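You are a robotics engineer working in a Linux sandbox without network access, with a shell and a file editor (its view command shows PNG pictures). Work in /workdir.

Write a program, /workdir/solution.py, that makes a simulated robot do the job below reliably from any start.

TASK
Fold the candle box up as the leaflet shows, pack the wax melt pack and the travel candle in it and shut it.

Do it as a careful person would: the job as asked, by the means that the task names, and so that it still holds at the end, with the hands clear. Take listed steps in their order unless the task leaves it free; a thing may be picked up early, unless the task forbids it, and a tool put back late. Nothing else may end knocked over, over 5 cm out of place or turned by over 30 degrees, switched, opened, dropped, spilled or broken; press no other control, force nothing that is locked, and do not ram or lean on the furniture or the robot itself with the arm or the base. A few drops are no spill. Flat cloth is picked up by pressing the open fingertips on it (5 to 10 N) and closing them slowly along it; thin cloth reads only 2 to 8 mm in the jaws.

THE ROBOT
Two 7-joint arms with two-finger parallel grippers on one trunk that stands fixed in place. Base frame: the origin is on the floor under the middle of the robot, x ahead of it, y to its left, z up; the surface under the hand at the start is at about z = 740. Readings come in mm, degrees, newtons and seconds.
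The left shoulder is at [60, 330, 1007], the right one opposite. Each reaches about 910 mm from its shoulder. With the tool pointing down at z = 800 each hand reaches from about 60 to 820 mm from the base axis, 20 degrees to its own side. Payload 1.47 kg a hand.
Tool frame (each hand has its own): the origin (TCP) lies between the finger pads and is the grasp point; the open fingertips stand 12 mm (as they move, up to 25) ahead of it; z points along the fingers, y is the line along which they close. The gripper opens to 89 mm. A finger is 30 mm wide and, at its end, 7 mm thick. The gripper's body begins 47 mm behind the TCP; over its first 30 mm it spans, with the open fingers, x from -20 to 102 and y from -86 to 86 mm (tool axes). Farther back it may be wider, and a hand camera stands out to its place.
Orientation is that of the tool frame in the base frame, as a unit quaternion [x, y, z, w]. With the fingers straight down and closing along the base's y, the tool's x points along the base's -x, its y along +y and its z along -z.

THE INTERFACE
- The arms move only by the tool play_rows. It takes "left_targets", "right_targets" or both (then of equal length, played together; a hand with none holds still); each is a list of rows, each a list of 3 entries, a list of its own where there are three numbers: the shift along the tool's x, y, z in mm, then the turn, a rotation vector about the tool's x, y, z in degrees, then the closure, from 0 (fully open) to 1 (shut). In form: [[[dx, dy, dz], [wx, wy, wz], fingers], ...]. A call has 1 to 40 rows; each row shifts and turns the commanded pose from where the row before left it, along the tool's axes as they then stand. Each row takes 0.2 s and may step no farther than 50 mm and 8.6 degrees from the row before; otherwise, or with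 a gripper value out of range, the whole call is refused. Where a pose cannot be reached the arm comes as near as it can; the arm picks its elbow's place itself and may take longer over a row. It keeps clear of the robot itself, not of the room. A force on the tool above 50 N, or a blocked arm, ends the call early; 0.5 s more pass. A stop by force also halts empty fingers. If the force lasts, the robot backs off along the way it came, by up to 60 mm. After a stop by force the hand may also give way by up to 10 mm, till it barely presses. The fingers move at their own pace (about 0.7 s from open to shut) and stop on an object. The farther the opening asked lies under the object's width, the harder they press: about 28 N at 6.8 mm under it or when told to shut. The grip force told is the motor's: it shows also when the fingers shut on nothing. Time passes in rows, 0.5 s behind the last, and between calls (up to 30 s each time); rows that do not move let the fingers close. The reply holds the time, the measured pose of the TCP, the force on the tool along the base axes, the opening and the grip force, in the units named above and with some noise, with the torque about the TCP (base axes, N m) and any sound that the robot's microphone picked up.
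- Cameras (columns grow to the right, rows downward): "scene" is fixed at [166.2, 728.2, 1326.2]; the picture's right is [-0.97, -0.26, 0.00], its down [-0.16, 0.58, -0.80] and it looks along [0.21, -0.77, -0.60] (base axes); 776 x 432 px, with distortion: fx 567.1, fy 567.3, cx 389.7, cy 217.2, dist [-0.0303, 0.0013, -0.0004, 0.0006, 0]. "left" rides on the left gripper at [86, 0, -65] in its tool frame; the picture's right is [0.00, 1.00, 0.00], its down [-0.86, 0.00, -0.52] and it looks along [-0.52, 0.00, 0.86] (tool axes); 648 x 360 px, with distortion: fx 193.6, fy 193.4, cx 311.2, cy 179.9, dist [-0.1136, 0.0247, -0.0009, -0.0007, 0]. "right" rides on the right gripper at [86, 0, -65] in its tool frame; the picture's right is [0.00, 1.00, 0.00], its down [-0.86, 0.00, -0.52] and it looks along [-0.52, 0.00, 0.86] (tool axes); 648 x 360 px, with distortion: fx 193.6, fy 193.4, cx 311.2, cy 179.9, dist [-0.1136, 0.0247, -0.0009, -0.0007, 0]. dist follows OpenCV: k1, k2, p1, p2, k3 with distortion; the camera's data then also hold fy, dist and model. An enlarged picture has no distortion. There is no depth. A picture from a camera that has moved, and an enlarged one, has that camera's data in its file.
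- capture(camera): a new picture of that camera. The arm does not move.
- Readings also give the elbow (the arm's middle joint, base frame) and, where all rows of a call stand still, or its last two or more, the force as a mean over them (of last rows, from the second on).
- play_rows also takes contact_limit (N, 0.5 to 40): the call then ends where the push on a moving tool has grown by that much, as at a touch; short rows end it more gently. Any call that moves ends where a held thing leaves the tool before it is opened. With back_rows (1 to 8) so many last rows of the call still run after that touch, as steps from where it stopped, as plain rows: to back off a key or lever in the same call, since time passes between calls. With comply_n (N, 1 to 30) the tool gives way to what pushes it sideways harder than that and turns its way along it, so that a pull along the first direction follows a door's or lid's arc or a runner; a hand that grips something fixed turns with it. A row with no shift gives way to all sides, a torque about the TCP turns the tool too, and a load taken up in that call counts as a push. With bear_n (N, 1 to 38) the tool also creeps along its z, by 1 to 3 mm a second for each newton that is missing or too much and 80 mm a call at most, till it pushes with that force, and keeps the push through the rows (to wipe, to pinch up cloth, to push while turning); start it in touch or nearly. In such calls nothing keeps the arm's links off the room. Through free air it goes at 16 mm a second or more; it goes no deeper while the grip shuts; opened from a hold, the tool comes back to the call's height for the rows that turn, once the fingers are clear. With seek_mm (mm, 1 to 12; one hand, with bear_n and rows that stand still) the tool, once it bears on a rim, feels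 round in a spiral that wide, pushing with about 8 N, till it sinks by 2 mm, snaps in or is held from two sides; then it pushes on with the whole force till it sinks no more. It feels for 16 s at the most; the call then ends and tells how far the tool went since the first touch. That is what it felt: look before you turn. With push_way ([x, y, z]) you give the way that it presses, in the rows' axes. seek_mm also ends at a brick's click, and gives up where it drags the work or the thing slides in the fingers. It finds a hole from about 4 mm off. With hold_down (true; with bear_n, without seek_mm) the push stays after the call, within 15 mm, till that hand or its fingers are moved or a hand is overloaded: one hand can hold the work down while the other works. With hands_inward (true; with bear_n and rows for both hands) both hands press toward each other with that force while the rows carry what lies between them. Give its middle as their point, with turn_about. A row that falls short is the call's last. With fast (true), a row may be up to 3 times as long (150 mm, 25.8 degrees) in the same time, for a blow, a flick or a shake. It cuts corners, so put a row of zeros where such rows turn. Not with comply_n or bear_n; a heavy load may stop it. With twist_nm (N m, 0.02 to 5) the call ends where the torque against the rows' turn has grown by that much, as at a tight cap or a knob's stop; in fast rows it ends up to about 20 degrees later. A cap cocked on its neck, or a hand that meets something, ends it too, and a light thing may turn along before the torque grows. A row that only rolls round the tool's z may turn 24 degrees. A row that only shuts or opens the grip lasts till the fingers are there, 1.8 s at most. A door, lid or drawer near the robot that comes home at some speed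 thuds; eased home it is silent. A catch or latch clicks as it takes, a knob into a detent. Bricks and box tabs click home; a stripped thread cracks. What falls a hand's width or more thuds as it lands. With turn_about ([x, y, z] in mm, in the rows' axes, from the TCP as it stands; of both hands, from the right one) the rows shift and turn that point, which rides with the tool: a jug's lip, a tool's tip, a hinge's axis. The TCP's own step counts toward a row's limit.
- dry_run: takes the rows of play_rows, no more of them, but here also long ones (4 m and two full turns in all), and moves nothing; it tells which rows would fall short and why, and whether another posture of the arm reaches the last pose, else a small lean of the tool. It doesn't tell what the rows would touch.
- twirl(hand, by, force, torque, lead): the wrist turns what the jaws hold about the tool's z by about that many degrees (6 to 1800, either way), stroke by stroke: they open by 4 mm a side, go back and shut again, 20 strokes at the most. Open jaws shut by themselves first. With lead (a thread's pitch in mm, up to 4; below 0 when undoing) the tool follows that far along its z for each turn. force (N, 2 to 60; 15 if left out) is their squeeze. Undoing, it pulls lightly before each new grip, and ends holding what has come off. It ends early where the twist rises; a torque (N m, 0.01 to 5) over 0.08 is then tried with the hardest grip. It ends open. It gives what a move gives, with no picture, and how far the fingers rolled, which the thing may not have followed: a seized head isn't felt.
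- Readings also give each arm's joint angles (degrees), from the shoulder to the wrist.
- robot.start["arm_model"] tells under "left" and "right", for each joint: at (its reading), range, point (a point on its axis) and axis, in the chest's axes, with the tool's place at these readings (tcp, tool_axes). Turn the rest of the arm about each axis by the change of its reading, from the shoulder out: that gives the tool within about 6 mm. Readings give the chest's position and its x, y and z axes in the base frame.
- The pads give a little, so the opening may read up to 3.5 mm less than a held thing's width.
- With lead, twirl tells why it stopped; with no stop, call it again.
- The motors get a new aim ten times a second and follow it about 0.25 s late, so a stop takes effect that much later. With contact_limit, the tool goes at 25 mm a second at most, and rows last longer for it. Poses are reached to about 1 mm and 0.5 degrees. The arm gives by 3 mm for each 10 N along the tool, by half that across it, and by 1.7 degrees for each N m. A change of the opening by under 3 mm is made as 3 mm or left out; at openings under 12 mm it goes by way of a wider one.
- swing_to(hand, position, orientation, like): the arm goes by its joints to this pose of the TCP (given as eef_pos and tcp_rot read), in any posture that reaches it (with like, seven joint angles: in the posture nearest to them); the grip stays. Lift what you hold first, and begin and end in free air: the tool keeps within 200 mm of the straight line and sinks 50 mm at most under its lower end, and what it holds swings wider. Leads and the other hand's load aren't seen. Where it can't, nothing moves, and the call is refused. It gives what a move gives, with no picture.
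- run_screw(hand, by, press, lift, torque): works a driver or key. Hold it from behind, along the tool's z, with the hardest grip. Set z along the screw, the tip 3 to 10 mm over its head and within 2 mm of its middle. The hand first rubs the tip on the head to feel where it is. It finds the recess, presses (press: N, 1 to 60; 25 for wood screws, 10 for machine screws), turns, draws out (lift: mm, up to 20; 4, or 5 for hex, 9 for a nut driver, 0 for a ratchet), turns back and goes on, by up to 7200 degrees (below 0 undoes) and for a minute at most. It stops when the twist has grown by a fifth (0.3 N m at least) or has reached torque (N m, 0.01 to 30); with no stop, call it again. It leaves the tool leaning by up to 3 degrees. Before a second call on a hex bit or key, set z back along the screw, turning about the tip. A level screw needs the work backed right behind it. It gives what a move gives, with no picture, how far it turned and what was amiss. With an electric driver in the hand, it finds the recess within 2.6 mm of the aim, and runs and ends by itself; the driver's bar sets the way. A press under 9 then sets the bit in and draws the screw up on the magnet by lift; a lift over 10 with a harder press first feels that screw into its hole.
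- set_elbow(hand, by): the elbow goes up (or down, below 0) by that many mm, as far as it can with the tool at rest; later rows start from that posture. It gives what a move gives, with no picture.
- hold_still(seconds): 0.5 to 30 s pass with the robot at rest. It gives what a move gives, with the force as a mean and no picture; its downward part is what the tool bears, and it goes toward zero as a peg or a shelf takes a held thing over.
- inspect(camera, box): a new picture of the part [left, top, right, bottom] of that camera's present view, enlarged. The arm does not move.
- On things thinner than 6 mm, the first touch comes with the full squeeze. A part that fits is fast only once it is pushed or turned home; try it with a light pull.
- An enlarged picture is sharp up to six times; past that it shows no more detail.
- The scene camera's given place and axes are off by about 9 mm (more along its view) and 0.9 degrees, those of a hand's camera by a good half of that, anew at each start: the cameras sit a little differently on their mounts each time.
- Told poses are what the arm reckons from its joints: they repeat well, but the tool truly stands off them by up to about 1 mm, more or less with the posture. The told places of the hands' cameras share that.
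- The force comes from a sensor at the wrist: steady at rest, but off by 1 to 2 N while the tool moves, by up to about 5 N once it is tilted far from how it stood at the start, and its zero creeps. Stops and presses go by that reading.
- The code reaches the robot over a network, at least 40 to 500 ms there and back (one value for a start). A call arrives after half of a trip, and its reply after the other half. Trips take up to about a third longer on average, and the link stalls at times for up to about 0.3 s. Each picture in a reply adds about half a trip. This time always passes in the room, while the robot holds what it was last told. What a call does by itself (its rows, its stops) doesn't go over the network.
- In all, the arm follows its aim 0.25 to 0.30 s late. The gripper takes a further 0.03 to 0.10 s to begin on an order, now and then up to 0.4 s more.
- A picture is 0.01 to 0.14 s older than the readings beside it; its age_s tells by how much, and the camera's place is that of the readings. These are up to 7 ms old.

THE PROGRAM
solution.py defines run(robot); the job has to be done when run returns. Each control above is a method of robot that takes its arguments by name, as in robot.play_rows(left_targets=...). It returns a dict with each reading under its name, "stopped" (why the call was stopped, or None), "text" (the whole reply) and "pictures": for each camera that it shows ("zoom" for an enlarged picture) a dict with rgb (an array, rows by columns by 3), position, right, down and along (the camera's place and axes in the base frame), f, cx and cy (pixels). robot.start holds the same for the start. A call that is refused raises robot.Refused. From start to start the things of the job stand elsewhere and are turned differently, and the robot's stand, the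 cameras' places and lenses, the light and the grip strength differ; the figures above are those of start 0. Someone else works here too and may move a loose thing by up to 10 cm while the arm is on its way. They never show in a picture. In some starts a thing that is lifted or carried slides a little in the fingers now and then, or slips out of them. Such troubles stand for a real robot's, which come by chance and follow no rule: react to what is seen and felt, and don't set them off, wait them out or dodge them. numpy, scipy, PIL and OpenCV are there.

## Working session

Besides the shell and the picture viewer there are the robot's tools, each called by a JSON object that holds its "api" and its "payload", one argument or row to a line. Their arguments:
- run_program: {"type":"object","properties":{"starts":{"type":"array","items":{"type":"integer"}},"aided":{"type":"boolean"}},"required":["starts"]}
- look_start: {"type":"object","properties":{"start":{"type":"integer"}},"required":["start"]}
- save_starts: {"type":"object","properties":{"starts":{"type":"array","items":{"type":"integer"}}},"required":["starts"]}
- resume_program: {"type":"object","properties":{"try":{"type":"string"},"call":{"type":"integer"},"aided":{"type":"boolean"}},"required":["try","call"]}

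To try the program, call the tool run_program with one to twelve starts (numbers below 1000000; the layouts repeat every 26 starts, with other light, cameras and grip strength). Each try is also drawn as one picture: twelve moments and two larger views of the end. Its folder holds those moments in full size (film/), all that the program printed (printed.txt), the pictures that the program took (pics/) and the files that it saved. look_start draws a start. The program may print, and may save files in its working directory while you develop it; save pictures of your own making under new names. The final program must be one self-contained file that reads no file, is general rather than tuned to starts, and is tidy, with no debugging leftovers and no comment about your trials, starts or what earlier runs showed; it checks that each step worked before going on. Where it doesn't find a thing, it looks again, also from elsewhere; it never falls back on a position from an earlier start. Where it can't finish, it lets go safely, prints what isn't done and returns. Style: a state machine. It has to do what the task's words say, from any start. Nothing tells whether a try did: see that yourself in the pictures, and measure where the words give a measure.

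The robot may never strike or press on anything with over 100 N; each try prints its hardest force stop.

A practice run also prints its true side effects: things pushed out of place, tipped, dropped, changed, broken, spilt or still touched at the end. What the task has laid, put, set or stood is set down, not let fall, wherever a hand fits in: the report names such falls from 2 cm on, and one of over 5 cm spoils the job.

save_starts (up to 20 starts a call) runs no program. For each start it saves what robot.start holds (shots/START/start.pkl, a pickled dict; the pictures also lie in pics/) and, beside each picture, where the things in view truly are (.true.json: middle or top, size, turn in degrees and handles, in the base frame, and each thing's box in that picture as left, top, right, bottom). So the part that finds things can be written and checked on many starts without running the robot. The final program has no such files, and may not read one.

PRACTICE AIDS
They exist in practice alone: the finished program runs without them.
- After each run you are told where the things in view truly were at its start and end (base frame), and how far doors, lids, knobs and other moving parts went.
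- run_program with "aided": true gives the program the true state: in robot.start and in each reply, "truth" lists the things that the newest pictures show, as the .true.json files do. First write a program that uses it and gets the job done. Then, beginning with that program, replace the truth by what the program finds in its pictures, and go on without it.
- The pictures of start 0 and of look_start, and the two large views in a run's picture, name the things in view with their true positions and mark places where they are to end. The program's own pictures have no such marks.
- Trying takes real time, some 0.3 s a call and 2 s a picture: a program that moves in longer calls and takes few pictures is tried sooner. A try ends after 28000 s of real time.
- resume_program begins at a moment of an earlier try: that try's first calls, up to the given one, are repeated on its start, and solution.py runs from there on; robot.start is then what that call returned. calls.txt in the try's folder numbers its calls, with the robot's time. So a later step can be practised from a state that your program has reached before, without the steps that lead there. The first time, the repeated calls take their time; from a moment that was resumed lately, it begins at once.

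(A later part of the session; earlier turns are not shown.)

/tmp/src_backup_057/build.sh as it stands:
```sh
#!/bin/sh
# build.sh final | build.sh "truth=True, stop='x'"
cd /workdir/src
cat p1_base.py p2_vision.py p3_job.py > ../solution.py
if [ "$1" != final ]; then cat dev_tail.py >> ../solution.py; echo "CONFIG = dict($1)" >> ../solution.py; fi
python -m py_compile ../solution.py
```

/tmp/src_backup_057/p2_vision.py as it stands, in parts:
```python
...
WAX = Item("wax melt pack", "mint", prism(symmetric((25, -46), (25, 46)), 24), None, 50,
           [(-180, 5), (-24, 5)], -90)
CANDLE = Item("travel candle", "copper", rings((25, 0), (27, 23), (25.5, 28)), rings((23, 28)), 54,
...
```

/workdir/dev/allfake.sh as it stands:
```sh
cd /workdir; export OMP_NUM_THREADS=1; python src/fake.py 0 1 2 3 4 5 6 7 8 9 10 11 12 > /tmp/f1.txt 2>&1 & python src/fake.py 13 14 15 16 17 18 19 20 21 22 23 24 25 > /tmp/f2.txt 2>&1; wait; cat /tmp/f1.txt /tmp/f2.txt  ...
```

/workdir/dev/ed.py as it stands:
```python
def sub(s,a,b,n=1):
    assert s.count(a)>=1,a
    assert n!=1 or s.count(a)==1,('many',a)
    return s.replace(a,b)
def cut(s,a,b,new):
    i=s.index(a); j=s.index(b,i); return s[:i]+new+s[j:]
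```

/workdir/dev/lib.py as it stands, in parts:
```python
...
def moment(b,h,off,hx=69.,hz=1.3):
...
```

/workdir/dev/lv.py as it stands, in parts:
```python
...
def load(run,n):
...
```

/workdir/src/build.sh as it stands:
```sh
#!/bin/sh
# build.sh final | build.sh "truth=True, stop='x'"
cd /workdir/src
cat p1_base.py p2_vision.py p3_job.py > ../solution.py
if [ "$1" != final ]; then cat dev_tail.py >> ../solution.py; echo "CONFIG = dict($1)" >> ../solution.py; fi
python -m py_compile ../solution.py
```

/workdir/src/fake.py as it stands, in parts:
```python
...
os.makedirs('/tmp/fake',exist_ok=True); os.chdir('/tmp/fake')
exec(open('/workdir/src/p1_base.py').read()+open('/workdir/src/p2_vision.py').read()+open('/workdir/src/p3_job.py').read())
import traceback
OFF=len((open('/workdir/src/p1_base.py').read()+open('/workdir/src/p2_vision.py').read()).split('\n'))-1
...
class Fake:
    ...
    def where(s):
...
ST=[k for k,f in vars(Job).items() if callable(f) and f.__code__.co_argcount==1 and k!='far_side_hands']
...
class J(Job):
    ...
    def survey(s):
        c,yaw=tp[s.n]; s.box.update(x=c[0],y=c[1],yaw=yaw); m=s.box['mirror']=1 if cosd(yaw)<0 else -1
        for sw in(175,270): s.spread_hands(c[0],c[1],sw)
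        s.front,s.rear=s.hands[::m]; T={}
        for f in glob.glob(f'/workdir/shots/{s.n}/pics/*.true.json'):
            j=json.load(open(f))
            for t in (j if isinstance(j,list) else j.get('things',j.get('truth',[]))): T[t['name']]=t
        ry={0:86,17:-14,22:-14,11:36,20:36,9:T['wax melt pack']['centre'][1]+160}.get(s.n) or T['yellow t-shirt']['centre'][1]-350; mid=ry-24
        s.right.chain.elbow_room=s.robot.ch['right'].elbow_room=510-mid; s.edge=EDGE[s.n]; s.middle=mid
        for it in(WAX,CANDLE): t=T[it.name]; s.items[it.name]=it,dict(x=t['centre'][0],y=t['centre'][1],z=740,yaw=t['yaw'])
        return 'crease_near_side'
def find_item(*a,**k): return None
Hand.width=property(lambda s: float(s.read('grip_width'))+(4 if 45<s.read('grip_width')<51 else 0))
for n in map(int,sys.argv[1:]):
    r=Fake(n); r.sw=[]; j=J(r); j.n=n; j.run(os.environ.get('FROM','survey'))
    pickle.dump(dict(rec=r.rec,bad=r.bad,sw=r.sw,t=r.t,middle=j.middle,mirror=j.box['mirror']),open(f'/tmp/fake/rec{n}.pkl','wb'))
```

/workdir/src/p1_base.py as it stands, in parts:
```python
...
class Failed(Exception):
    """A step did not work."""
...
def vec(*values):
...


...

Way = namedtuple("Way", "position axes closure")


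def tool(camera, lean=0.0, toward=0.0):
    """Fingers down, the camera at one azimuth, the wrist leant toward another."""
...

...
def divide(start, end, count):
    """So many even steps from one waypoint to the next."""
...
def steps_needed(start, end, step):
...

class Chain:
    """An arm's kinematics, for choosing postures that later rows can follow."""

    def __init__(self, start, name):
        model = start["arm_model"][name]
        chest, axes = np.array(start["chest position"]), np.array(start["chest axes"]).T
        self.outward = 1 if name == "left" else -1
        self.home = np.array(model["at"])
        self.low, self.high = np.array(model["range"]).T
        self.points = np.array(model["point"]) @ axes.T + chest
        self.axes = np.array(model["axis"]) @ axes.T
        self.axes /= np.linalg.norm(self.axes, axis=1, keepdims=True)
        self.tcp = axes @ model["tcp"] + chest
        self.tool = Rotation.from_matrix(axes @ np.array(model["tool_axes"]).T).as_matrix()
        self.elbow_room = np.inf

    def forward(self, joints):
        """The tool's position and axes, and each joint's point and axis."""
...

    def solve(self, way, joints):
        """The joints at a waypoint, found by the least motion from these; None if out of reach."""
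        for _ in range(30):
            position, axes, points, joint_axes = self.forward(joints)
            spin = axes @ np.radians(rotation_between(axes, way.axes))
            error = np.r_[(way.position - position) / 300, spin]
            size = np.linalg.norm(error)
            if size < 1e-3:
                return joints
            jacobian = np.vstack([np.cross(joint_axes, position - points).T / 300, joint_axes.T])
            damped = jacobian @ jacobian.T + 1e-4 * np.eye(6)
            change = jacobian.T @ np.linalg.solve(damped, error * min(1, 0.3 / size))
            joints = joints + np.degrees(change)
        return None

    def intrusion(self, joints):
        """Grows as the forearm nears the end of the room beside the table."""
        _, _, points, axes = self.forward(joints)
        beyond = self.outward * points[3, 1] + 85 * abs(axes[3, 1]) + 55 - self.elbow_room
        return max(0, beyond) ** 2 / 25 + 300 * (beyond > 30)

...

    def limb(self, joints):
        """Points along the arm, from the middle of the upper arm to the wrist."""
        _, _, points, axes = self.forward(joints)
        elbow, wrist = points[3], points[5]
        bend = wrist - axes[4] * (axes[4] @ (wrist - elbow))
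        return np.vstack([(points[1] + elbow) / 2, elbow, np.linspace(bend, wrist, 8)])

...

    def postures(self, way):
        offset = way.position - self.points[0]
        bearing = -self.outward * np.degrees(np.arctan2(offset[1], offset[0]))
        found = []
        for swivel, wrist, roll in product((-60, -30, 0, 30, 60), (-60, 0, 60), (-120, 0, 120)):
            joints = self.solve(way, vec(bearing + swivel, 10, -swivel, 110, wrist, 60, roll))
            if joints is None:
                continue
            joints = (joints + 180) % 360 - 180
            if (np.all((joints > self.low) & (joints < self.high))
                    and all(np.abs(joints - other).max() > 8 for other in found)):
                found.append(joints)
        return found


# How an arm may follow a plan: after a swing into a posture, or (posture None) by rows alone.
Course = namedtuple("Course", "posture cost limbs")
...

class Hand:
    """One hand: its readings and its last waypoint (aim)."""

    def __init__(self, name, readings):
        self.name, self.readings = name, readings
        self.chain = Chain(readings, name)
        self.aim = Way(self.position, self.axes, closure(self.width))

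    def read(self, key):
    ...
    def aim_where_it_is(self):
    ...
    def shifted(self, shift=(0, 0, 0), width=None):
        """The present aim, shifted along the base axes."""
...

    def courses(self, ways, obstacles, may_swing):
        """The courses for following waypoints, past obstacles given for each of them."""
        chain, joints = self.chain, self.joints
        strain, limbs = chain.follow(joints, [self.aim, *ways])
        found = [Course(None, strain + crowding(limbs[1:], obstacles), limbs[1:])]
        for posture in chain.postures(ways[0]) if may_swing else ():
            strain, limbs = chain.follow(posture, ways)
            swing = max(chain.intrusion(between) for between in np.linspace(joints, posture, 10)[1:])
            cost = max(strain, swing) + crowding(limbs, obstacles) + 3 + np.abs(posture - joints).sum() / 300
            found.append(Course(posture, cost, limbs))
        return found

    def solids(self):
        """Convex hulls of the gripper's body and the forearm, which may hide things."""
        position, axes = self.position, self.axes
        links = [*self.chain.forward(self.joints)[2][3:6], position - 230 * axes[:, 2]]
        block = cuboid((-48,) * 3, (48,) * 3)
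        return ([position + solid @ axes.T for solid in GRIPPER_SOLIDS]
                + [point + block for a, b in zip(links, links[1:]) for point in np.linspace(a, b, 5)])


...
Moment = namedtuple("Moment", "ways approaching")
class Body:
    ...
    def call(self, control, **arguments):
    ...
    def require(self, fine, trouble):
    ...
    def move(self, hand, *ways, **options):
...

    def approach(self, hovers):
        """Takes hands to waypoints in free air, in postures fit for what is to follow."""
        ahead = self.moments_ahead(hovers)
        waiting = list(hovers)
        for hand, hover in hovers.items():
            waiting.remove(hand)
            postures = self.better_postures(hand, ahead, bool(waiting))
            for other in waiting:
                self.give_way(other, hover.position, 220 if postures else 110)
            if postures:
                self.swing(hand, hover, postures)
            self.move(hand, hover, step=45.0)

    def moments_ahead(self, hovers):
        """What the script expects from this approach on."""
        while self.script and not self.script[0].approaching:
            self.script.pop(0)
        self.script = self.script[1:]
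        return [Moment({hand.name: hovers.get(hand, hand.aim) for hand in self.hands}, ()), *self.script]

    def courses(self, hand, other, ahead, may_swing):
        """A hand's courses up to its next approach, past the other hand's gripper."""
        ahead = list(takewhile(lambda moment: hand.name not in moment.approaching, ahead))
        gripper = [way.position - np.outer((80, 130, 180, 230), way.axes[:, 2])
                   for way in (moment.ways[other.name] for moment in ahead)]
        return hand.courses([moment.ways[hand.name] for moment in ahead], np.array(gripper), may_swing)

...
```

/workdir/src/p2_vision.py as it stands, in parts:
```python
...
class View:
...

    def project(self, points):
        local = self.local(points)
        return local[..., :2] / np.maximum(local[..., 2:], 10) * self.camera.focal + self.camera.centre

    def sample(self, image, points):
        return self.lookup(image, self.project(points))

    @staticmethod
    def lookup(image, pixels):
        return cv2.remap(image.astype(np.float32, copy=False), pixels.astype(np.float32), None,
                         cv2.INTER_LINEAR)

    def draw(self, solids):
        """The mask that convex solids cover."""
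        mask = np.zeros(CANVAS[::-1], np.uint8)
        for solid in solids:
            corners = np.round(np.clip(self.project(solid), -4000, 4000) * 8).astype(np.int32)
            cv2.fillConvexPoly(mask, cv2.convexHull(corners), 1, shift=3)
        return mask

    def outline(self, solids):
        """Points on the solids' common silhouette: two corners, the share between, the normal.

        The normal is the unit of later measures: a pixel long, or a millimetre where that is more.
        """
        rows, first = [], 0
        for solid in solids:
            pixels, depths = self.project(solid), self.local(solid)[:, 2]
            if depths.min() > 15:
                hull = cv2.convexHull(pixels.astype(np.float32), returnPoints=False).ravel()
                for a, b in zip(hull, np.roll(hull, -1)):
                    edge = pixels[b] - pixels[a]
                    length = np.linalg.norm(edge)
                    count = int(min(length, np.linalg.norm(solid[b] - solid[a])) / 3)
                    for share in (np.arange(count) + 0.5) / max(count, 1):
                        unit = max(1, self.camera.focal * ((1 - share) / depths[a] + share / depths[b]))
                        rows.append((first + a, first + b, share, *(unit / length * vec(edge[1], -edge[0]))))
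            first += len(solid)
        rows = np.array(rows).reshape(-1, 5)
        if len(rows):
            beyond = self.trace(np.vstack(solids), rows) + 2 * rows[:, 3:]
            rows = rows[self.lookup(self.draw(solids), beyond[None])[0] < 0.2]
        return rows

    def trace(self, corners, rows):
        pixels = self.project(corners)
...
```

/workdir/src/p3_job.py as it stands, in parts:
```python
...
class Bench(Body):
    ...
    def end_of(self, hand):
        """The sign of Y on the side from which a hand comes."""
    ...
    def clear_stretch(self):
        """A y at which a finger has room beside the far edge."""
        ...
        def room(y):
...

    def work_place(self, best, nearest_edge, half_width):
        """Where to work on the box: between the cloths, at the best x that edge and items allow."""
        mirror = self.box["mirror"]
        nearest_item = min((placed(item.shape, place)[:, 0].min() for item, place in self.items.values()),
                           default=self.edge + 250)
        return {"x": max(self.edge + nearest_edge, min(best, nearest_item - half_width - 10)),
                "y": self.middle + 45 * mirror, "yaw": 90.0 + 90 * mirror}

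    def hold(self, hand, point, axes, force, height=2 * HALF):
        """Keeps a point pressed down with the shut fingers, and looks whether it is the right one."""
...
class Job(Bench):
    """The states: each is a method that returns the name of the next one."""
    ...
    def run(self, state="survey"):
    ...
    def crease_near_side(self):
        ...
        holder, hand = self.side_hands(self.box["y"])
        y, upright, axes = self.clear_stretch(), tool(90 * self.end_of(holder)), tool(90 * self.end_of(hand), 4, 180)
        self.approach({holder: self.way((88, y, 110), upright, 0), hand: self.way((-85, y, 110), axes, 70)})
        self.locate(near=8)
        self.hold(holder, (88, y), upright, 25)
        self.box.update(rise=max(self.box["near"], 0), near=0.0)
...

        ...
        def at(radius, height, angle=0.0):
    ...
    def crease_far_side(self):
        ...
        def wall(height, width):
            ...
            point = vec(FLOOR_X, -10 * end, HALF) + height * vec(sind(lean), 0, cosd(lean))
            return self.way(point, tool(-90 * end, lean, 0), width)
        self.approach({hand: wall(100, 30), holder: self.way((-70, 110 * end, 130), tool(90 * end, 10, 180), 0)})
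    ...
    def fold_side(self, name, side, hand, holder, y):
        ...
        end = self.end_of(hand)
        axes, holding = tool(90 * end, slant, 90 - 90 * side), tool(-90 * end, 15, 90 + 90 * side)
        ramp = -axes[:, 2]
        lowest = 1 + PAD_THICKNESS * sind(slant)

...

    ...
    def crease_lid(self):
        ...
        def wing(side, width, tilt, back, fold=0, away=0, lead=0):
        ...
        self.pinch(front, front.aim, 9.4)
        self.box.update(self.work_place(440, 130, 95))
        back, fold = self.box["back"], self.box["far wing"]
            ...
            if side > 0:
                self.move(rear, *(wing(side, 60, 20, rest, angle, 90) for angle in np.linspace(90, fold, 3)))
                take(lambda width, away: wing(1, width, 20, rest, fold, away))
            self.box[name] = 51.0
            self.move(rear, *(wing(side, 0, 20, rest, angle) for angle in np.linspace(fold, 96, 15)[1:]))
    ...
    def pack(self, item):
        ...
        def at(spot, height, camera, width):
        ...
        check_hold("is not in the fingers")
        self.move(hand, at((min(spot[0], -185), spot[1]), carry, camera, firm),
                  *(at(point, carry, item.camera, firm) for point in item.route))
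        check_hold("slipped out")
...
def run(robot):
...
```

```bash
cd /workdir; python - <<'E'
exec(open('/workdir/dev/ed.py').read())
p='/workdir/src/p1_base.py'; s=open(p).read()
s=sub(s,'''
Way = namedtuple("Way", "position axes closure")
''','''# Balls round the gripper (x, y, z in the tool frame and radius) and the arm's radius, with some room.
GRIPPER_BALLS = np.array([(0, 0, -230, 55), (0, 0, -180, 50), (-38, 0, -100, 32), (60, 0, -82, 28), (93, 0, -82, 30),
                          *((0, side * y, z, radius) for side in (1, -1) for y, z, radius in
                            ((22, -130, 40), (22, -75, 40), (62, -42, 26), (30, 0, 28)))], float)
ARM_RADIUS = 70.0

Way = namedtuple("Way", "position axes closure")
''')
s=sub(s,'''class Chain:
''','''def gripper_balls(position, axes):
    return np.c_[position + GRIPPER_BALLS[:, :3] @ axes.T, GRIPPER_BALLS[:, 3]]


def crowding(balls, others):
    """Grows as two sets of balls overlap; each is given moment by moment, or once if it is at rest."""
    if balls.ndim == others.ndim == 3:
        balls, others = balls[:len(others)], others[:len(balls)]
    ours, theirs = balls[..., :, None, :], others[..., None, :, :]
    overlap = ours[..., 3] + theirs[..., 3] - np.linalg.norm(ours[..., :3] - theirs[..., :3], axis=-1)
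    return (np.maximum(0, overlap.max(axis=(0, 2))) ** 2).sum() / 120


class Chain:
''')
s=sub(s,'self.elbow_room = np.inf','self.elbow_room = np.inf if name == "left" else 450.0')
s=cut(s,'    def limb(self, joints):','    def postures(self, way):','''    def balls(self, joints):
        """Balls round the arm, from the middle of the upper arm on, and round the gripper."""
        position, axes, points, joint_axes = self.forward(joints)
        elbow, wrist = points[3], points[5]
        bend = wrist - joint_axes[4] * (joint_axes[4] @ (wrist - elbow))
        arm = np.vstack([(points[1] + elbow) / 2, elbow, np.linspace(bend, wrist, 8)])
        return np.vstack([np.c_[arm, np.full(len(arm), ARM_RADIUS)], gripper_balls(position, axes)])

    def follow(self, joints, ways):
        """The joints at each waypoint when rows lead through them, and the worst strain on the way."""
        worst, here, path = self.strain(joints), ways[0], []
        for way in ways:
            count = steps_needed(here, way, 20.0)
            if count > 1:
                for row in divide(here, way, (count + 2) // 3):
                    reached = self.solve(row, joints)
                    joints = joints if reached is None else reached
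                    worst = max(worst, 3000 if reached is None else self.strain(joints))
                here = way
            path.append(joints)
        return path, worst

''')
s=cut(s,'# How an arm may follow a plan','class Hand:','''# How an arm may follow waypoints: after a swing into a posture, or (posture None) by rows alone.
# transit holds its balls on the way to the first waypoint, limbs the arm's balls at each of them.
Course = namedtuple("Course", "posture cost transit limbs")


''')
s=cut(s,'    def courses(self, ways, obstacles','    def solids(self):','''    def courses(self, ways, may_swing):
        chain, joints = self.chain, self.joints
        transit, strain = chain.follow(joints, [self.aim, *divide(self.aim, ways[0], 9)])
        options = [(None, transit, strain)]
        for posture in chain.postures(ways[0]) if may_swing else ():
            transit = np.linspace(joints, posture, 10)
            options.append((posture, transit, max(map(chain.intrusion, transit[1:]))))
        found = []
        for posture, transit, at_first in options:
            path, strain = chain.follow(transit[-1], ways)
            effort = 0 if posture is None else 3 + np.abs(posture - joints).sum() / 300
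            found.append(Course(posture, max(at_first, strain) + effort, np.array([*map(chain.balls, transit[1:])]),
                                np.array([chain.balls(at)[:-len(GRIPPER_BALLS)] for at in path])))
        return found

''')
s=cut(s,'    def approach(self, hovers):','    def moments_ahead','''    def approach(self, hovers):
        """Takes hands to waypoints in free air, the farther one first, in postures fit for what is to follow."""
        ahead = self.moments_ahead(hovers)
        waiting = sorted(hovers, key=lambda hand: hovers[hand].position[0])
        while waiting:
            hand = waiting.pop()
            courses = self.best_courses(hand, ahead, bool(waiting))
            for other in waiting:
                self.give_way(other, courses[0].transit)
            self.take_course(hand, hovers[hand], courses)

''')
i=s.index('    def courses(self, hand, other')
s=s[:i]+'''    def courses_ahead(self, hand, other, ahead, may_swing):
        """A hand's courses up to its next approach, past the other hand's gripper."""
        ahead = list(takewhile(lambda moment: hand.name not in moment.approaching, ahead))
        gripper = np.array([gripper_balls(*moment.ways[other.name][:2]) for moment in ahead])
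        return [course._replace(cost=course.cost + crowding(course.limbs, gripper))
                for course in hand.courses([moment.ways[hand.name] for moment in ahead], may_swing)]

    def best_courses(self, hand, ahead, other_is_free):
        """A hand's courses that suit what lies ahead of both arms; best first."""
        other = self.right if hand is self.left else self.left
        standing = other.chain.balls(other.joints)
        for may_swing in (False, True):
            theirs = self.courses_ahead(other, hand, ahead, may_swing and other_is_free)
            ours = self.courses_ahead(hand, other, ahead, may_swing)
            costs = [our.cost + (0 if other_is_free else crowding(our.transit, standing))
                     + min(their.cost + crowding(our.limbs, their.limbs) for their in theirs) for our in ours]
            if costs[0] < 6:
                break
        return [ours[i] for i in np.argsort(costs)]

    def give_way(self, hand, transit):
        """Moves a hand toward its own side till its arm is clear of the other's transit."""
        ways = [hand.shifted(distance * hand.chain.outward * Y) for distance in range(0, 301, 50)]
        for way, joints in zip(ways, hand.chain.follow(hand.joints, ways)[0]):
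            if crowding(transit, hand.chain.balls(joints)) < 2:
                break
        if way is not ways[0]:
            courses = hand.courses([way], True)
            self.take_course(hand, way, sorted(courses, key=lambda course: course.cost + crowding(
                transit, course.transit[-1]) + crowding(course.transit, transit[0])))

    def take_course(self, hand, way, courses):
        """Goes to a waypoint by the first of these courses for which the robot finds a way."""
        for course in courses:
            if course.cost > courses[0].cost + 150:
                raise Failed(f"the {hand.name} arm found no safe way")
            if course.posture is None:
                break
            try:
                self.call("swing_to", hand=hand.name, position=way.position.tolist(), like=course.posture.tolist(),
                          orientation=Rotation.from_matrix(way.axes).as_quat().tolist())
            except Failed:
                continue
            hand.aim_where_it_is()
            self.require(np.linalg.norm(hand.position - way.position) < 5, "the arm did not reach its posture")
            hand.aim = way._replace(closure=hand.aim.closure)
            if abs(hand.aim.closure - way.closure) < 0.01:
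                return
            break
        self.move(hand, way, step=45.0)
'''
open(p,'w').write(s)
p='/workdir/src/p3_job.py'; s=open(p).read()
s=sub(s,'''                self.move(rear, *(wing(side, 60, 20, rest, angle, 90) for angle in np.linspace(90, fold, 3)))
''','''                self.move(rear, *(wing(side, 60, 20, rest, angle, 90) for angle in np.linspace(90, fold, 3)))
                self.approach({rear: rear.aim})
''')
s=sub(s,'''self.box.update(self.work_place(440, 130, 95))''','''self.box.update(self.work_place(440, 130, 95, 70))''')
s=sub(s,'def work_place(self, best, nearest_edge, half_width):','def work_place(self, best, nearest_edge, half_width, aside=45):')
s=sub(s,'"y": self.middle + 45 * mirror','"y": self.middle + aside * mirror')
open(p,'w').write(s)
E
time sh dev/allfake.sh
```

```text
crease_near_side gap 26 -21#24(fore-wrist:254) -6#22(fore-wrist:254) 3#6(wrist-fore:279) 4#0(knuckle-body:280) 4#1(knuckle-body:280) 4#2(knuckle-body:280)
fold_near_side lim 3 6#25(R7:356) 10#9(L7:356) 12#20(R1:348)
fold_near_side j6 5 5#2(R:352) 5#8(L:351) 5#25(R:352) 11#6(L:356) 11#10(R:351)
fold_front_ears lim 3 10#0(L4:385) 13#7(L4:385) 13#13(L4:385)
fold_back_ears lim 1 -6#12(R1:387)
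fold_front_wall lim 4 11#3(R7:466) 11#6(R7:466) 11#8(R7:466) 12#0(L4:420)
fold_front_wall j6 1 7#4(L:437)
crease_lid lim 6 6#14(R7:532) 7#1(R7:532) 8#7(R7:532) 8#12(R7:532) 8#13(R7:532) 11#0(R7:532)
crease_lid wall 8 8#0(:524) 13#7(:530) 13#10(:530) 14#13(:530) 15#18(:-521) 16#12(:530)
pack_candle gap 1 13#25(wrist-plug:611)
tuck_wings wall 1 16#4(:667)
tuck_wings lim 13 5#14(L4:682) 6#1(L4:682) 6#12(L4:682) 6#13(L4:682) 6#18(L4:682) 7#0(L4:682)
survey lim 2 10#23(L7:744) 11#9(R1:744)
crease_near_side swinggap 3 -8#22(knuckle-cam:-254) -7#23(plug-knuckle:-254) -6#18(wrist-wrist:-254)
UNREACHABLE 2 [('pack_candle', 611, 'left')]
UNREACHABLE 14 [('pack_wax', 611, 'right')]
UNREACHABLE 16 [('pack_wax', 611, 'right')]
UNREACHABLE 20 [('pack_candle', 611, 'left')]
UNREACHABLE 24 [('crease_lid', 524, 'right'), ('pack_wax', 611, 'right')]
UNREACHABLE 25 [('pack_candle', 611, 'left')]
t 595.7307692307695 swings 11.846153846153847
real	4m6.028s
user	7m35.578s
sys	0m10.481s
```

```bash
cd /workdir; python - <<'E'
exec(open('/workdir/dev/ed.py').read())
p='/workdir/src/p1_base.py'; s=open(p).read()
s=cut(s,'    def intrusion(self, joints):','    def balls(self','''    def strain(self, joints, by_rows=True):
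        """Grows with the elbow far out and, for rows, near joint limits or with a straight wrist."""
        _, _, points, axes = self.forward(joints)
        beyond = self.outward * points[3, 1] + 85 * abs(axes[3, 1]) + 55 - self.elbow_room
        margin = np.minimum(joints - self.low, self.high - joints)
        awkward = ((np.maximum(0, 30 - margin) ** 2).sum() / 60 + 1000 * (margin.min() < 3)
                   + max(0, 38 - abs(joints[5])) ** 2 / 50 + max(0, 1270 - points[3, 2]) ** 2 / 3000)
        return max(0, beyond) ** 2 / 25 + 300 * (beyond > 30) + by_rows * awkward

''')
s=sub(s,'max(map(chain.intrusion, transit[1:]))','max(chain.strain(at, False) for at in transit[1:])')
open(p,'w').write(s)
p='/workdir/src/fake.py'; s=open(p).read()
s=sub(s,"        return 'crease_near_side'\n","""        f=os.environ.get('FROM')
        if f:
            s.box.update(s.work_place(400,90,112),near=77,far=77); s.robot.rec.clear()
            if f.startswith(('pack','tuck')): s.box.update(s.work_place(440,130,95),back=46,flap=54); s.nc=1
            if f=='crease_lid': s.nc=1
        return f or 'crease_near_side'
    def take_course(s,hand,way,courses):
        if os.environ.get('V'): print(s.robot.where() if 0 else [f.lineno-OFF for f in traceback.extract_stack() if f.name in ST or f.name in('fold_side','fold_ears','pack')][-1],hand.name,way.position,*['\\n    %.0f %s'%(c.cost,c.posture) for c in courses[:int(os.environ['V'])]])
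        Job.take_course(s,hand,way,courses)
""")
s=sub(s,"j.run(os.environ.get('FROM','survey'))","j.run()")
open(p,'w').write(s)
E
export OMP_NUM_THREADS=1; time V=5 FROM=crease_lid STOP=pack_wax python src/fake.py 0; python dev/rep.py 0; V=4 STOP=fold_front_wall python src/fake.py 12 | tail -32
```

```text
-740 right [465. -75. 960.] 
    0 None
-740 left [465. 255. 960.] 
    1 None
-740 right [420. -30. 900.] 
    0 None
-740 left [420. 210. 900.] 
    0 None
511 right [ 335. -153. 1001.] 
    4 [ -5. -35.  31. 138.  18.  74. 106.] 
    4 [-19. -41.  41. 137.  26.  77.  98.] 
    5 [  4. -32.  23. 138.  13.  72. 110.] 
    5 [-34. -51.  49. 136.  36.  84.  88.] 
    31 [ 15. -31.  15. 139.   8.  71. 115.]
512 left [315. 168. 891.] 
    6 [-30. -53.  58. 153.  46.  70.  -6.] 
    8 [-36. -61.  62. 152.  53.  77. -11.] 
    8 [-22. -44.  52. 154.  38.  63.   1.] 
    10 None 
    10 [ -9. -36.  41. 155.  28.  57.  10.]
521 right [457. -55. 994.] 
    39 [-45.  -1.  61. 122.  52.  68. -13.] 
    357 [-29.  -1.  45. 122.  52.  67. -13.] 
    402 [-66.  -3.  81. 122.  54.  69. -14.] 
    404 [-15.  -1.  31. 122.  51.  67. -13.] 
    470 [ -2.  -1.  18. 122.  51.  67. -13.]
531 right [ 246.   -2. 1000.] 
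    28 [  -1.  -57.   47.  147.   54.   65. -159.] 
    33 [  12.  -48.   41.  148.   44.   56. -151.] 
    336 None 
    351 [  26.  -42.   30.  150.   32.   49. -142.] 
    474 [  42.  -37.   17.  151.   18.   44. -131.]
The box is folded, packed and shut.
crease_lid wall 1 8#0(:524)
crease_lid lim 1 11#0(R7:532)
t 113.2 swings 4.0
    3 [ 77.  -5. -57. 137.   3.  59. 117.]
348 right [233. 156. 867.] 
    6 [  21.   25.   64.  122.  -65.   59. -154.] 
    7 [  28.   21.   56.  122.  -61.   54. -157.] 
    8 [  36.   17.   46.  123.  -57.   51. -159.] 
    9 [  49.   14.   32.  123.  -52.   47. -161.]
300 left [409. 292. 894.] 
    6 [-37. -13.  41. 138.  11.  62.  94.] 
    6 [-51. -17.  54. 138.  17.  63.  90.] 
    7 [-59. -21.  61. 138.  21.  65.  86.] 
    7 [-28. -11.  32. 138.   9.  62.  96.]
300 right [260. 150. 864.] 
    6 [132.  31. -67. 119.  26.  45. 134.] 
    6 [124.  24. -57. 120.  15.  43. 142.] 
    7 [137.  38. -73. 118.  36.  49. 127.] 
    7 [-42. -42. 104. 117.  41.  51. 124.]
348 left [490. 102. 867.] 
    3 None
348 right [333.  92. 864.] 
    2 None
379 right [371. -25. 874.] 
    4 [108.  -7. -66. 139.   2.  37. 130.] 
    5 [-45. -28.  84. 136.  48.  52.  97.] 
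    5 [ 96.  -5. -54. 139.   6.  37. 127.] 
    6 [ 78.  -4. -36. 139.   9.  38. 125.]
379 left [302. 200. 875.] 
    4 None
379 left [371. 239. 874.] 
    3 None
379 right [302.  14. 875.] 
    1 None
The box is folded, packed and shut.
real	0m3.567s
user	0m3.343s
sys	0m0.064s
```

```bash
cd /workdir; python dev/rep.py 12; python - <<'E'
import pickle,numpy as np
np.set_printoptions(precision=0,suppress=True,linewidth=200)
d=pickle.load(open('/tmp/fake/rec12.pkl','rb')); last=None
for i,r in enumerate(d['rec']):
    if r[0]=='fold_back_ears' and (r[1]!=last or i%8==0): print(r[1],r[3])
    last=r[1]
E
```

```text
crease_near_side gap 1 5#12(knuckle-body:280)
fold_back_ears lim 1 -6#12(R1:387)
t 259.7000000000001 swings 6.0
379 [123.   1. -81. 140.  15.  34. 120.]
379 [123.   1. -81. 140.  15.  34. 120.]
381 [138. -13. -82. 135. -17.  48. 158.]
381 [138. -13. -82. 135. -17.  48. 158.]
381 [138. -13. -82. 135. -17.  48. 158.]
381 [138. -13. -82. 135. -17.  48. 158.]
385 [145. -10. -89. 137. -15.  44. 157.]
386 [ 177.  -19. -124.  138.  -28.   35.  165.]
387 [ 176.  -20. -123.  137.  -30.   35.  159.]
387 [ 171.  -31. -118.  130.  -42.   42.  113.]
387 [ 172.  -43. -113.  123.  -53.   52.   62.]
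391 [ 172.  -45. -111.  122.  -55.   54.   50.]
391 [ 171.  -40. -114.  125.  -51.   49.   76.]
391 [ 160.  -29. -103.  126.  -36.   53.   90.]
385 [ 160.  -31. -102.  125.  -38.   54.   82.]
385 [ 157.  -45. -101.  117.  -50.   64.   29.]
385 [ 160.  -57. -107.  112.  -63.   64.   -9.]
386 [ 160.  -57. -107.  114.  -64.   63.   -8.]
387 [ 160.  -56. -108.  114.  -63.   63.   -0.]
387 [ 163.  -51. -111.  116.  -59.   58.   38.]
387 [ 173.  -45. -119.  114.  -50.   53.   95.]
391 [ 179.  -43. -125.  110.  -46.   52.  122.]
391 [ 176.  -44. -122.  112.  -48.   53.  108.]
391 [ 168.  -47. -115.  116.  -54.   55.   72.]
393 [ 163.  -41. -106.  114.  -46.   62.   68.]
```

```bash
cd /workdir; cat > /tmp/dbg.py <<'E'
import sys,os
os.environ['STOP']='fold_front_wall'
src=open('/workdir/src/fake.py').read().split('for n in map')[0]
exec(src)
oc=Hand.courses
def c(s,ways,m):
    r=oc(s,ways,m)
    if s.name=='right' and j.box.get('near front ear',0)>45:
        t,_=s.chain.follow(s.joints,[s.aim,*divide(s.aim,ways[0],9)]); p,w=s.chain.follow(t[-1],ways); print(len(ways),w,s.joints,t[-1],np.array(p)[:14],sep='\n')
    return r
Hand.courses=c
r=Fake(12); r.sw=[]; j=J(r); j.n=12; j.run()
E
OMP_NUM_THREADS=1 python /tmp/dbg.py | tail -20
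```

```text
 [130.  -7. -74. 135.  -9.  47. 152.]]
96
1.3987430681683946
[123.   1. -81. 140.  15.  34. 120.]
[130.  -7. -74. 135.  -9.  47. 152.]
[[130.  -7. -74. 135.  -9.  47. 152.]
 [130.  -7. -74. 135.  -9.  47. 152.]
 [130.  -7. -74. 135.  -9.  47. 152.]
 [130.  -7. -74. 135.  -9.  47. 152.]
 [130.  -7. -74. 135.  -9.  47. 152.]
 [130.  -7. -74. 135.  -9.  47. 152.]
 [130.  -7. -74. 135.  -9.  47. 152.]
 [130.  -7. -74. 135.  -9.  47. 152.]
 [130.  -7. -74. 135.  -9.  47. 152.]
 [130.  -7. -74. 135.  -9.  47. 152.]
 [130.  -7. -74. 135.  -9.  47. 152.]
 [130.  -7. -74. 135.  -9.  47. 152.]
 [130.  -7. -74. 135.  -9.  47. 152.]
 [130.  -7. -74. 135.  -9.  47. 152.]]
The box is folded, packed and shut.
```

```bash
cd /workdir; python - <<'E'
exec(open('/workdir/dev/ed.py').read())
p='/workdir/src/p1_base.py'; s=open(p).read()
s=cut(s,'    def solve(self, way, joints):','    def balls(self','''    @staticmethod
    def jacobian(position, points, axes):
        return np.vstack([np.cross(axes, position - points).T / 300, axes.T])

    def solve(self, way, joints):
        """The joints at a waypoint, found by the least motion from these; None if out of reach."""
        for _ in range(30):
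            position, axes, points, joint_axes = self.forward(joints)
            spin = axes @ cv2.Rodrigues(axes.T @ way.axes)[0].ravel()
            error = np.concatenate([(way.position - position) / 300, spin])
            size = np.linalg.norm(error)
            if size < 1e-3:
                return joints
            jacobian = self.jacobian(position, points, joint_axes)
            damped = jacobian @ jacobian.T + 1e-4 * np.eye(6)
            change = jacobian.T @ np.linalg.solve(damped, error * min(1, 0.3 / size))
            joints = joints + np.degrees(change)
        return None

    def strain(self, joints, by_rows=True):
        """Grows with the elbow far out and, for rows, near joint limits and singular postures."""
        position, _, points, axes = self.forward(joints)
        beyond = self.outward * points[3, 1] + 85 * abs(axes[3, 1]) + 55 - self.elbow_room
        margin = np.minimum(joints - self.low, self.high - joints)
        ease = np.linalg.svd(self.jacobian(position, points, axes), compute_uv=False)[-1]
        awkward = ((np.maximum(0, 30 - margin) ** 2).sum() / 60 + 1000 * (margin.min() < 3)
                   + 400 * max(0, 0.35 - ease) ** 2 + max(0, 30 - abs(joints[5])) ** 2 / 60
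                   + max(0, 1250 - points[3, 2]) ** 2 / 3000)
        return max(0, beyond) ** 2 / 25 + 300 * (beyond > 30) + by_rows * awkward

''')
s=cut(s,'    def postures(self, way):','# How an arm may follow','''    def postures(self, way):
        """Some easy postures at a waypoint that differ in the elbow's place or the wrist's roll."""
        offset = way.position - self.points[0]
        bearing = -self.outward * np.degrees(np.arctan2(offset[1], offset[0]))
        found = []
        for swivel, tilt, roll in product((0, -35, 35, -70, 70), (-15, 15, -45, 45), (-110, 110)):
            joints = self.solve(way, vec(bearing + swivel, tilt, -swivel, 120, 0, 60, roll))
            if joints is not None:
                joints = (joints + 180) % 360 - 180
                if self.strain(joints) < 60 and all(np.abs(joints - other).max() > 10 for other in found):
                    found.append(joints)
        return found


''')
open(p,'w').write(s)
E
export OMP_NUM_THREADS=1; time V=5 FROM=crease_lid STOP=pack_wax python src/fake.py 0 | tail -14; python dev/rep.py 0
python - <<'E'
import pickle
exec(open('/workdir/src/p1_base.py').read())
np.set_printoptions(precision=0,suppress=True,linewidth=200)
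ch=Chain(pickle.load(open('/workdir/shots/0/start.pkl','rb')),'right')
for q in ([123,1,-81,140,15,34,120],[138,-13,-82,135,-17,48,158],[21,5,17,104,-2,71,-142],[-45,-1,61,122,52,68,-13],[-1,-57,47,147,54,65,-159],[0,30,0,50,0,60,0],[0,40,0,30,0,60,0],[0,0,0,120,0,5,0],[0,0,0,120,80,5,0],[0,-40,0,170,0,60,0]):
    p,_,P,A=ch.forward(vec(*q)); print(q,'%.2f'%np.linalg.svd(ch.jacobian(p,P,A))[1][-1])
E
```

```text
    16 [ 81. -40. -47. 155. -33.  60.  59.] 
    16 [ 142.   64. -117.  151.   54.   79.  -13.]
521 right [457. -55. 994.] 
    10 [-79. -25.  84. 120.  69.  87. -22.] 
    35 [-42.  -1.  57. 122.  52.  68. -13.] 
    406 [-14.  -1.  30. 122.  51.  67. -13.] 
    408 [-62.  -2.  77. 122.  53.  69. -14.] 
    559 [ 12.  -0.   4. 122.  51.  67. -13.]
531 right [ 246.   -2. 1000.] 
    4 None 
    6 [  15.  -46.   38.  149.   41.   54. -149.] 
    11 [   4.  -54.   45.  147.   50.   61. -156.] 
    17 [  -8.  -64.   50.  146.   60.   73. -164.]
The box is folded, packed and shut.
t 107.2 swings 3.0
[123, 1, -81, 140, 15, 34, 120] 0.05
[138, -13, -82, 135, -17, 48, 158] 0.14
[21, 5, 17, 104, -2, 71, -142] 0.37
[-45, -1, 61, 122, 52, 68, -13] 0.26
[-1, -57, 47, 147, 54, 65, -159] 0.47
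[0, 30, 0, 50, 0, 60, 0] 0.15
[0, 40, 0, 30, 0, 60, 0] 0.04
[0, 0, 0, 120, 0, 5, 0] 0.11
[0, 0, 0, 120, 80, 5, 0] 0.11
[0, -40, 0, 170, 0, 60, 0] 0.39
real	0m2.727s
user	0m2.641s
sys	0m0.046s
```

```bash
cd /workdir; python - <<'E'
exec(open('/workdir/dev/ed.py').read())
p='/workdir/src/p3_job.py'; s=open(p).read()
s=sub(s,'''self.box.update(self.work_place(440, 130, 95, 70))''','''self.box.update(self.work_place(440, 130, 95))''')
s=sub(s,'def work_place(self, best, nearest_edge, half_width, aside=45):','def work_place(self, best, nearest_edge, half_width):')
s=sub(s,'"y": self.middle + aside * mirror','"y": self.middle + 45 * mirror')
s=sub(s,'''        y, upright, axes = self.clear_stretch(), tool(90 * self.end_of(holder)), tool(90 * self.end_of(hand), 4, 180)
''','''        y, camera = self.clear_stretch(), 90 * self.end_of(hand)
        upright, axes = tool(camera), tool(camera, 4, 180)
''')
s=sub(s,'return self.way(point, tool(-90 * end, lean, 0), width)','return self.way(point, tool(90 * end, lean, 0), width)')
s=sub(s,'''        axes, holding = tool(90 * end, slant, 90 - 90 * side), tool(-90 * end, 15, 90 + 90 * side)
''','''        camera = -90 * side * end
        axes, holding = tool(camera, slant, 90 - 90 * side), tool(camera, 15, 90 + 90 * side)
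''')
s=sub(s,'''        self.move(hand, at((min(spot[0], -185), spot[1]), carry, camera, firm),
''','''        self.move(hand, at((min(spot[0], -170), spot[1]), carry, camera, firm),
''')
open(p,'w').write(s)
p='/workdir/src/p2_vision.py'; s=open(p).read()
s=sub(s,'[(-180, 5), (-24, 5)]','[(-170, 90), (-135, 5), (-24, 5)]')
open(p,'w').write(s)
E
time sh dev/allfake.sh
```

```text
crease_near_side gap 26 -21#18(body-cam:255) -19#24(fore-wrist:255) -1#4(body-cam:255) 4#0(knuckle-body:281) 4#1(knuckle-body:281) 4#2(knuckle-body:281)
crease_near_side swinggap 5 -19#24(fore-wrist:-255) -13#22(finger-cam:-255) -8#12(body-cam:-255) -5#23(wrist-wrist:-255) 2#13(finger-cam:-255)
fold_front_ears lim 5 9#0(L4:387) 11#7(L4:387) 11#13(L4:387) 12#12(L4:387) 13#1(L4:387)
fold_front_wall lim 1 13#0(L4:441)
crease_lid wall 1 20#24(:532)
crease_lid lim 11 5#24(R7:534) 8#14(R7:534) 11#18(R7:532) 12#0(R7:534) 12#1(R7:532) 13#7(R7:532)
pack_wax lim 1 8#20(R7:601)
pack_candle gap 1 13#2(wrist-plug:613)
tuck_wings lim 9 8#14(L4:684) 10#7(L4:684) 11#0(L4:684) 11#1(L4:677) 11#10(L4:684) 11#12(L4:684)
survey lim 1 10#23(L7:745)
t 624.1769230769233 swings 17.076923076923077
real	4m35.081s
user	8m23.671s
sys	0m11.269s
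```

```bash
cd /workdir; python - <<'E'
exec(open('/workdir/dev/ed.py').read())
p='/workdir/src/p1_base.py'; s=open(p).read()
s=cut(s,'    def approach(self, hovers):','    def moments_ahead','''    def approach(self, hovers):
        """Takes hands to waypoints in free air, the farther one first, in postures fit for what is to follow."""
        ahead = self.moments_ahead(hovers)
        waiting = sorted(hovers, key=lambda hand: hovers[hand].position[0])
        while waiting:
            hand = waiting.pop()
            other, first = self.other(hand), hovers[hand]
            courses = self.best_courses(hand, ahead, bool(waiting))
            transit, standing = courses[0].transit, other.chain.balls(other.joints)
            if waiting:
                self.give_way(other, transit)
            elif crowding(transit, standing) > crowding(transit[-1:], standing) + 3:
                first = first._replace(position=first.position + (0, 140 * hand.chain.outward, 30))
                courses = self.best_courses(hand, [Moment({**ahead[0].ways, hand.name: first}, ()), *ahead], False)
            self.take_course(hand, first, courses)
            if first is not hovers[hand]:
                self.move(hand, hovers[hand], step=45.0)

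    def other(self, hand):
        return self.right if hand is self.left else self.left

''')
s=sub(s,'''        other = self.right if hand is self.left else self.left
        standing''','''        other = self.other(hand)
        standing''')
s=sub(s,'if costs[0] < 6:','if costs[0] < 10:')
s=sub(s,'else 3 + np.abs(posture - joints)','else 5 + np.abs(posture - joints)')
open(p,'w').write(s)
E
time sh dev/allfake.sh
```

```text
crease_near_side gap 26 -19#24(fore-wrist:255) -1#22(plug-cam:255) 4#0(knuckle-body:281) 4#2(knuckle-body:281) 4#3(knuckle-body:281) 4#4(knuckle-body:281)
crease_near_side swinggap 1 -19#24(fore-wrist:-255)
fold_front_ears lim 4 9#0(L4:387) 11#13(L4:387) 12#12(L4:387) 13#1(L4:387)
fold_front_wall lim 1 13#0(L4:441)
fold_front_wall j6 1 9#19(R:439)
check_front_wall lim 4 7#8(R1:473) 8#3(R1:473) 8#6(R1:473) 13#4(L1:473)
crease_lid wall 2 20#24(:532) 21#13(:513)
crease_lid lim 14 5#23(R7:534) 5#24(R7:534) 8#14(R7:534) 8#18(R7:534) 9#1(R7:534) 9#7(R7:534)
pack_wax lim 2 4#2(R7:601) 8#20(R7:601)
pack_candle gap 4 13#2(wrist-plug:613) 13#4(wrist-plug:613) 13#20(wrist-plug:613) 13#25(wrist-plug:613)
tuck_wings lim 10 9#14(L4:684) 10#0(L4:684) 10#7(L4:684) 10#10(L4:684) 10#12(L4:684) 10#18(L4:684)
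survey lim 1 10#23(L7:755)
t 601.9384615384618 swings 12.961538461538462
real	4m0.912s
user	7m20.905s
sys	0m10.256s
```

```bash
cd /workdir; python - <<'E'
exec(open('/workdir/dev/ed.py').read())
p='/workdir/src/p1_base.py'; s=open(p).read()
s=cut(s,'    def strain(self, joints, by_rows','    def balls(self','''    def strains(self, joints):
        """Penalties: first for an elbow far out, then for a low one, singular postures and joint limits."""
        position, _, points, axes = self.forward(joints)
        beyond = self.outward * points[3, 1] + 85 * abs(axes[3, 1]) + 55 - self.elbow_room
        ease = np.linalg.svd(self.jacobian(position, points, axes), compute_uv=False)[-1]
        margins = np.delete(np.minimum(joints - self.low, self.high - joints), 3)
        shortfalls = np.maximum(0, (beyond, 1250 - points[3, 2], 0.35 - ease, 30 - abs(joints[5]), 30 - margins.min()))
        return ((shortfalls / (18, 60, 0.055, 9, 13)) ** (4, 2, 2, 2, 4)) * (5, 1, 1, 1, 2)

''')
s=sub(s,'worst, here, path = self.strain(joints), ways[0], []','worst, here, path = self.strains(joints), ways[0], []')
s=sub(s,'worst = max(worst, 3000 if reached is None else self.strain(joints))','worst = np.maximum(worst, 500 if reached is None else self.strains(joints))')
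s=sub(s,'        return path, worst\n','        return path, worst.sum()\n')
s=sub(s,'self.strain(joints) < 60 and','self.strains(joints).sum() < 60 and')
s=sub(s,'max(chain.strain(at, False) for at in transit[1:])','max(chain.strains(at)[0] for at in transit[1:])')
s=sub(s,'self.strains(joints).sum() < 60 and all(np.abs(joints - other).max() > 10 for other in found):','''(self.strains(joints).sum() < 50 and np.all((self.low < joints) & (joints < self.high))
                        and all(np.abs(joints - other).max() > 10 for other in found)):''')
open(p,'w').write(s)
E
export OMP_NUM_THREADS=1; V=4 STOP=fold_near_side python src/fake.py 24 | tail -22; V=4 FROM=crease_lid STOP=pack_wax python src/fake.py 24 | tail -16; python dev/rep.py 24
```

```text
    6 [ 40.  18. -34.  99.  11.  67.  -2.] 
    6 [ 6. 15.  5. 99. -1. 66.  6.]
-754 right [554. -51. 900.] 
    1 None
-754 left [554. 189. 900.] 
    0 None
255 right [ 554. -151.  900.] 
    0 None 
    5 [  6.  15.  15. 110.  -5.  55. 113.] 
    5 [ 26.  14.  -6. 110.   2.  55. 109.] 
    5 [ 37.  15. -18. 110.   6.  56. 106.]
255 left [625.  19. 869.] 
    65 [ -5.  62.  66.  66. -54.  86. 110.] 
    76 [ -0.  55.  52.  67. -40.  80. 106.] 
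    87 [  7.  49.  36.  68. -27.  75. 100.] 
    93 [ 14.  46.  24.  69. -18.  73.  96.]
255 right [477. -28. 904.] 
    1 None 
    9 [-92. -21. 122. 112.  21.  58. -37.] 
    10 [102.  41. -80. 110.  43.  69. -52.] 
    6 [ 31.  12.   5. 113.  -1.  55. -21.]
The box is folded, packed and shut.
    0 None
513 right [ 440. -153. 1001.] 
    0 None
514 left [420. 168. 891.] 
    1 None
523 right [586. -80. 994.] 
    22 [-4. 22. 16. 93. 42. 73. -9.] 
    36 [-123.  -40.  112.   90.   77.  101.  -22.] 
    63 [  5.  22.   5.  93.  46.  75. -11.] 
    105 [ 54.  37. -63.  91.  74.  97. -21.]
533 right [ 374.  -27. 1000.] 
    11 None 
    12 [  15.  -24.   24.  139.   26.   44. -155.] 
    27 [  30.  -22.   10.  140.   18.   42. -149.] 
    35 [  -1.  -28.   38.  138.   36.   48. -163.]
The box is folded, packed and shut.
crease_lid wall 1 20#24(:532)
t 97.99999999999999 swings 2.0
```

```bash
cd /workdir; python - <<'E'
exec(open('/workdir/dev/ed.py').read())
p='/workdir/src/p3_job.py'; s=open(p).read()
s=sub(s,'''        upright, axes = tool(camera), tool(camera, 4, 180)
        self.approach({holder: self.way((88, y, 110), upright, 0),''','''        holding, axes = tool(camera, 12, -camera / 2), tool(camera, 4, 180)
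        self.approach({holder: self.way((88, y, 110), holding, 0),''')
s=sub(s,'self.hold(holder, (88, y), upright, 25)','self.hold(holder, (88, y), holding, 25)')
open(p,'w').write(s)
E
time sh dev/allfake.sh
```

```text
crease_near_side lim 1 13#6(R3:279)
crease_near_side gap 4 3#17(fore-wrist:255) 5#23(plug-plug:255) 10#22(plug-cam:255) 14#24(plug-cam:255)
fold_near_side lim 1 13#6(R3:352)
fold_near_side gap 1 10#24(upper-wrist:352)
fold_front_ears lim 4 7#0(L4:387) 11#7(L4:387) 11#13(L4:387) 12#12(L4:387)
fold_front_wall lim 1 13#0(L4:441)
fold_front_wall j6 3 9#19(R:439) 11#1(R:439) 11#18(R:439)
check_front_wall lim 1 13#4(L1:473)
crease_lid wall 3 20#7(:513) 20#24(:532) 21#13(:513)
crease_lid lim 6 9#14(R7:532) 11#18(R7:532) 12#1(R7:532) 13#7(R7:532) 13#12(R7:532) 13#13(R7:532)
pack_candle gap 2 13#20(wrist-plug:613) 13#25(wrist-plug:613)
tuck_wings lim 11 9#14(L4:684) 10#1(L4:684) 10#7(L4:684) 10#10(L4:684) 10#12(L4:684) 10#18(L4:684)
check_lid lim 5 13#1(L4:693) 13#7(L4:693) 13#10(L4:693) 13#12(L4:693) 13#18(L4:693)
survey lim 1 10#23(L7:754)
t 595.892307692308 swings 12.192307692307692
real	3m31.452s
user	6m41.345s
sys	0m8.756s
```

```bash
cd /workdir
src/build.sh "truth=False, tries=2"
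```

```text
(no output)
```

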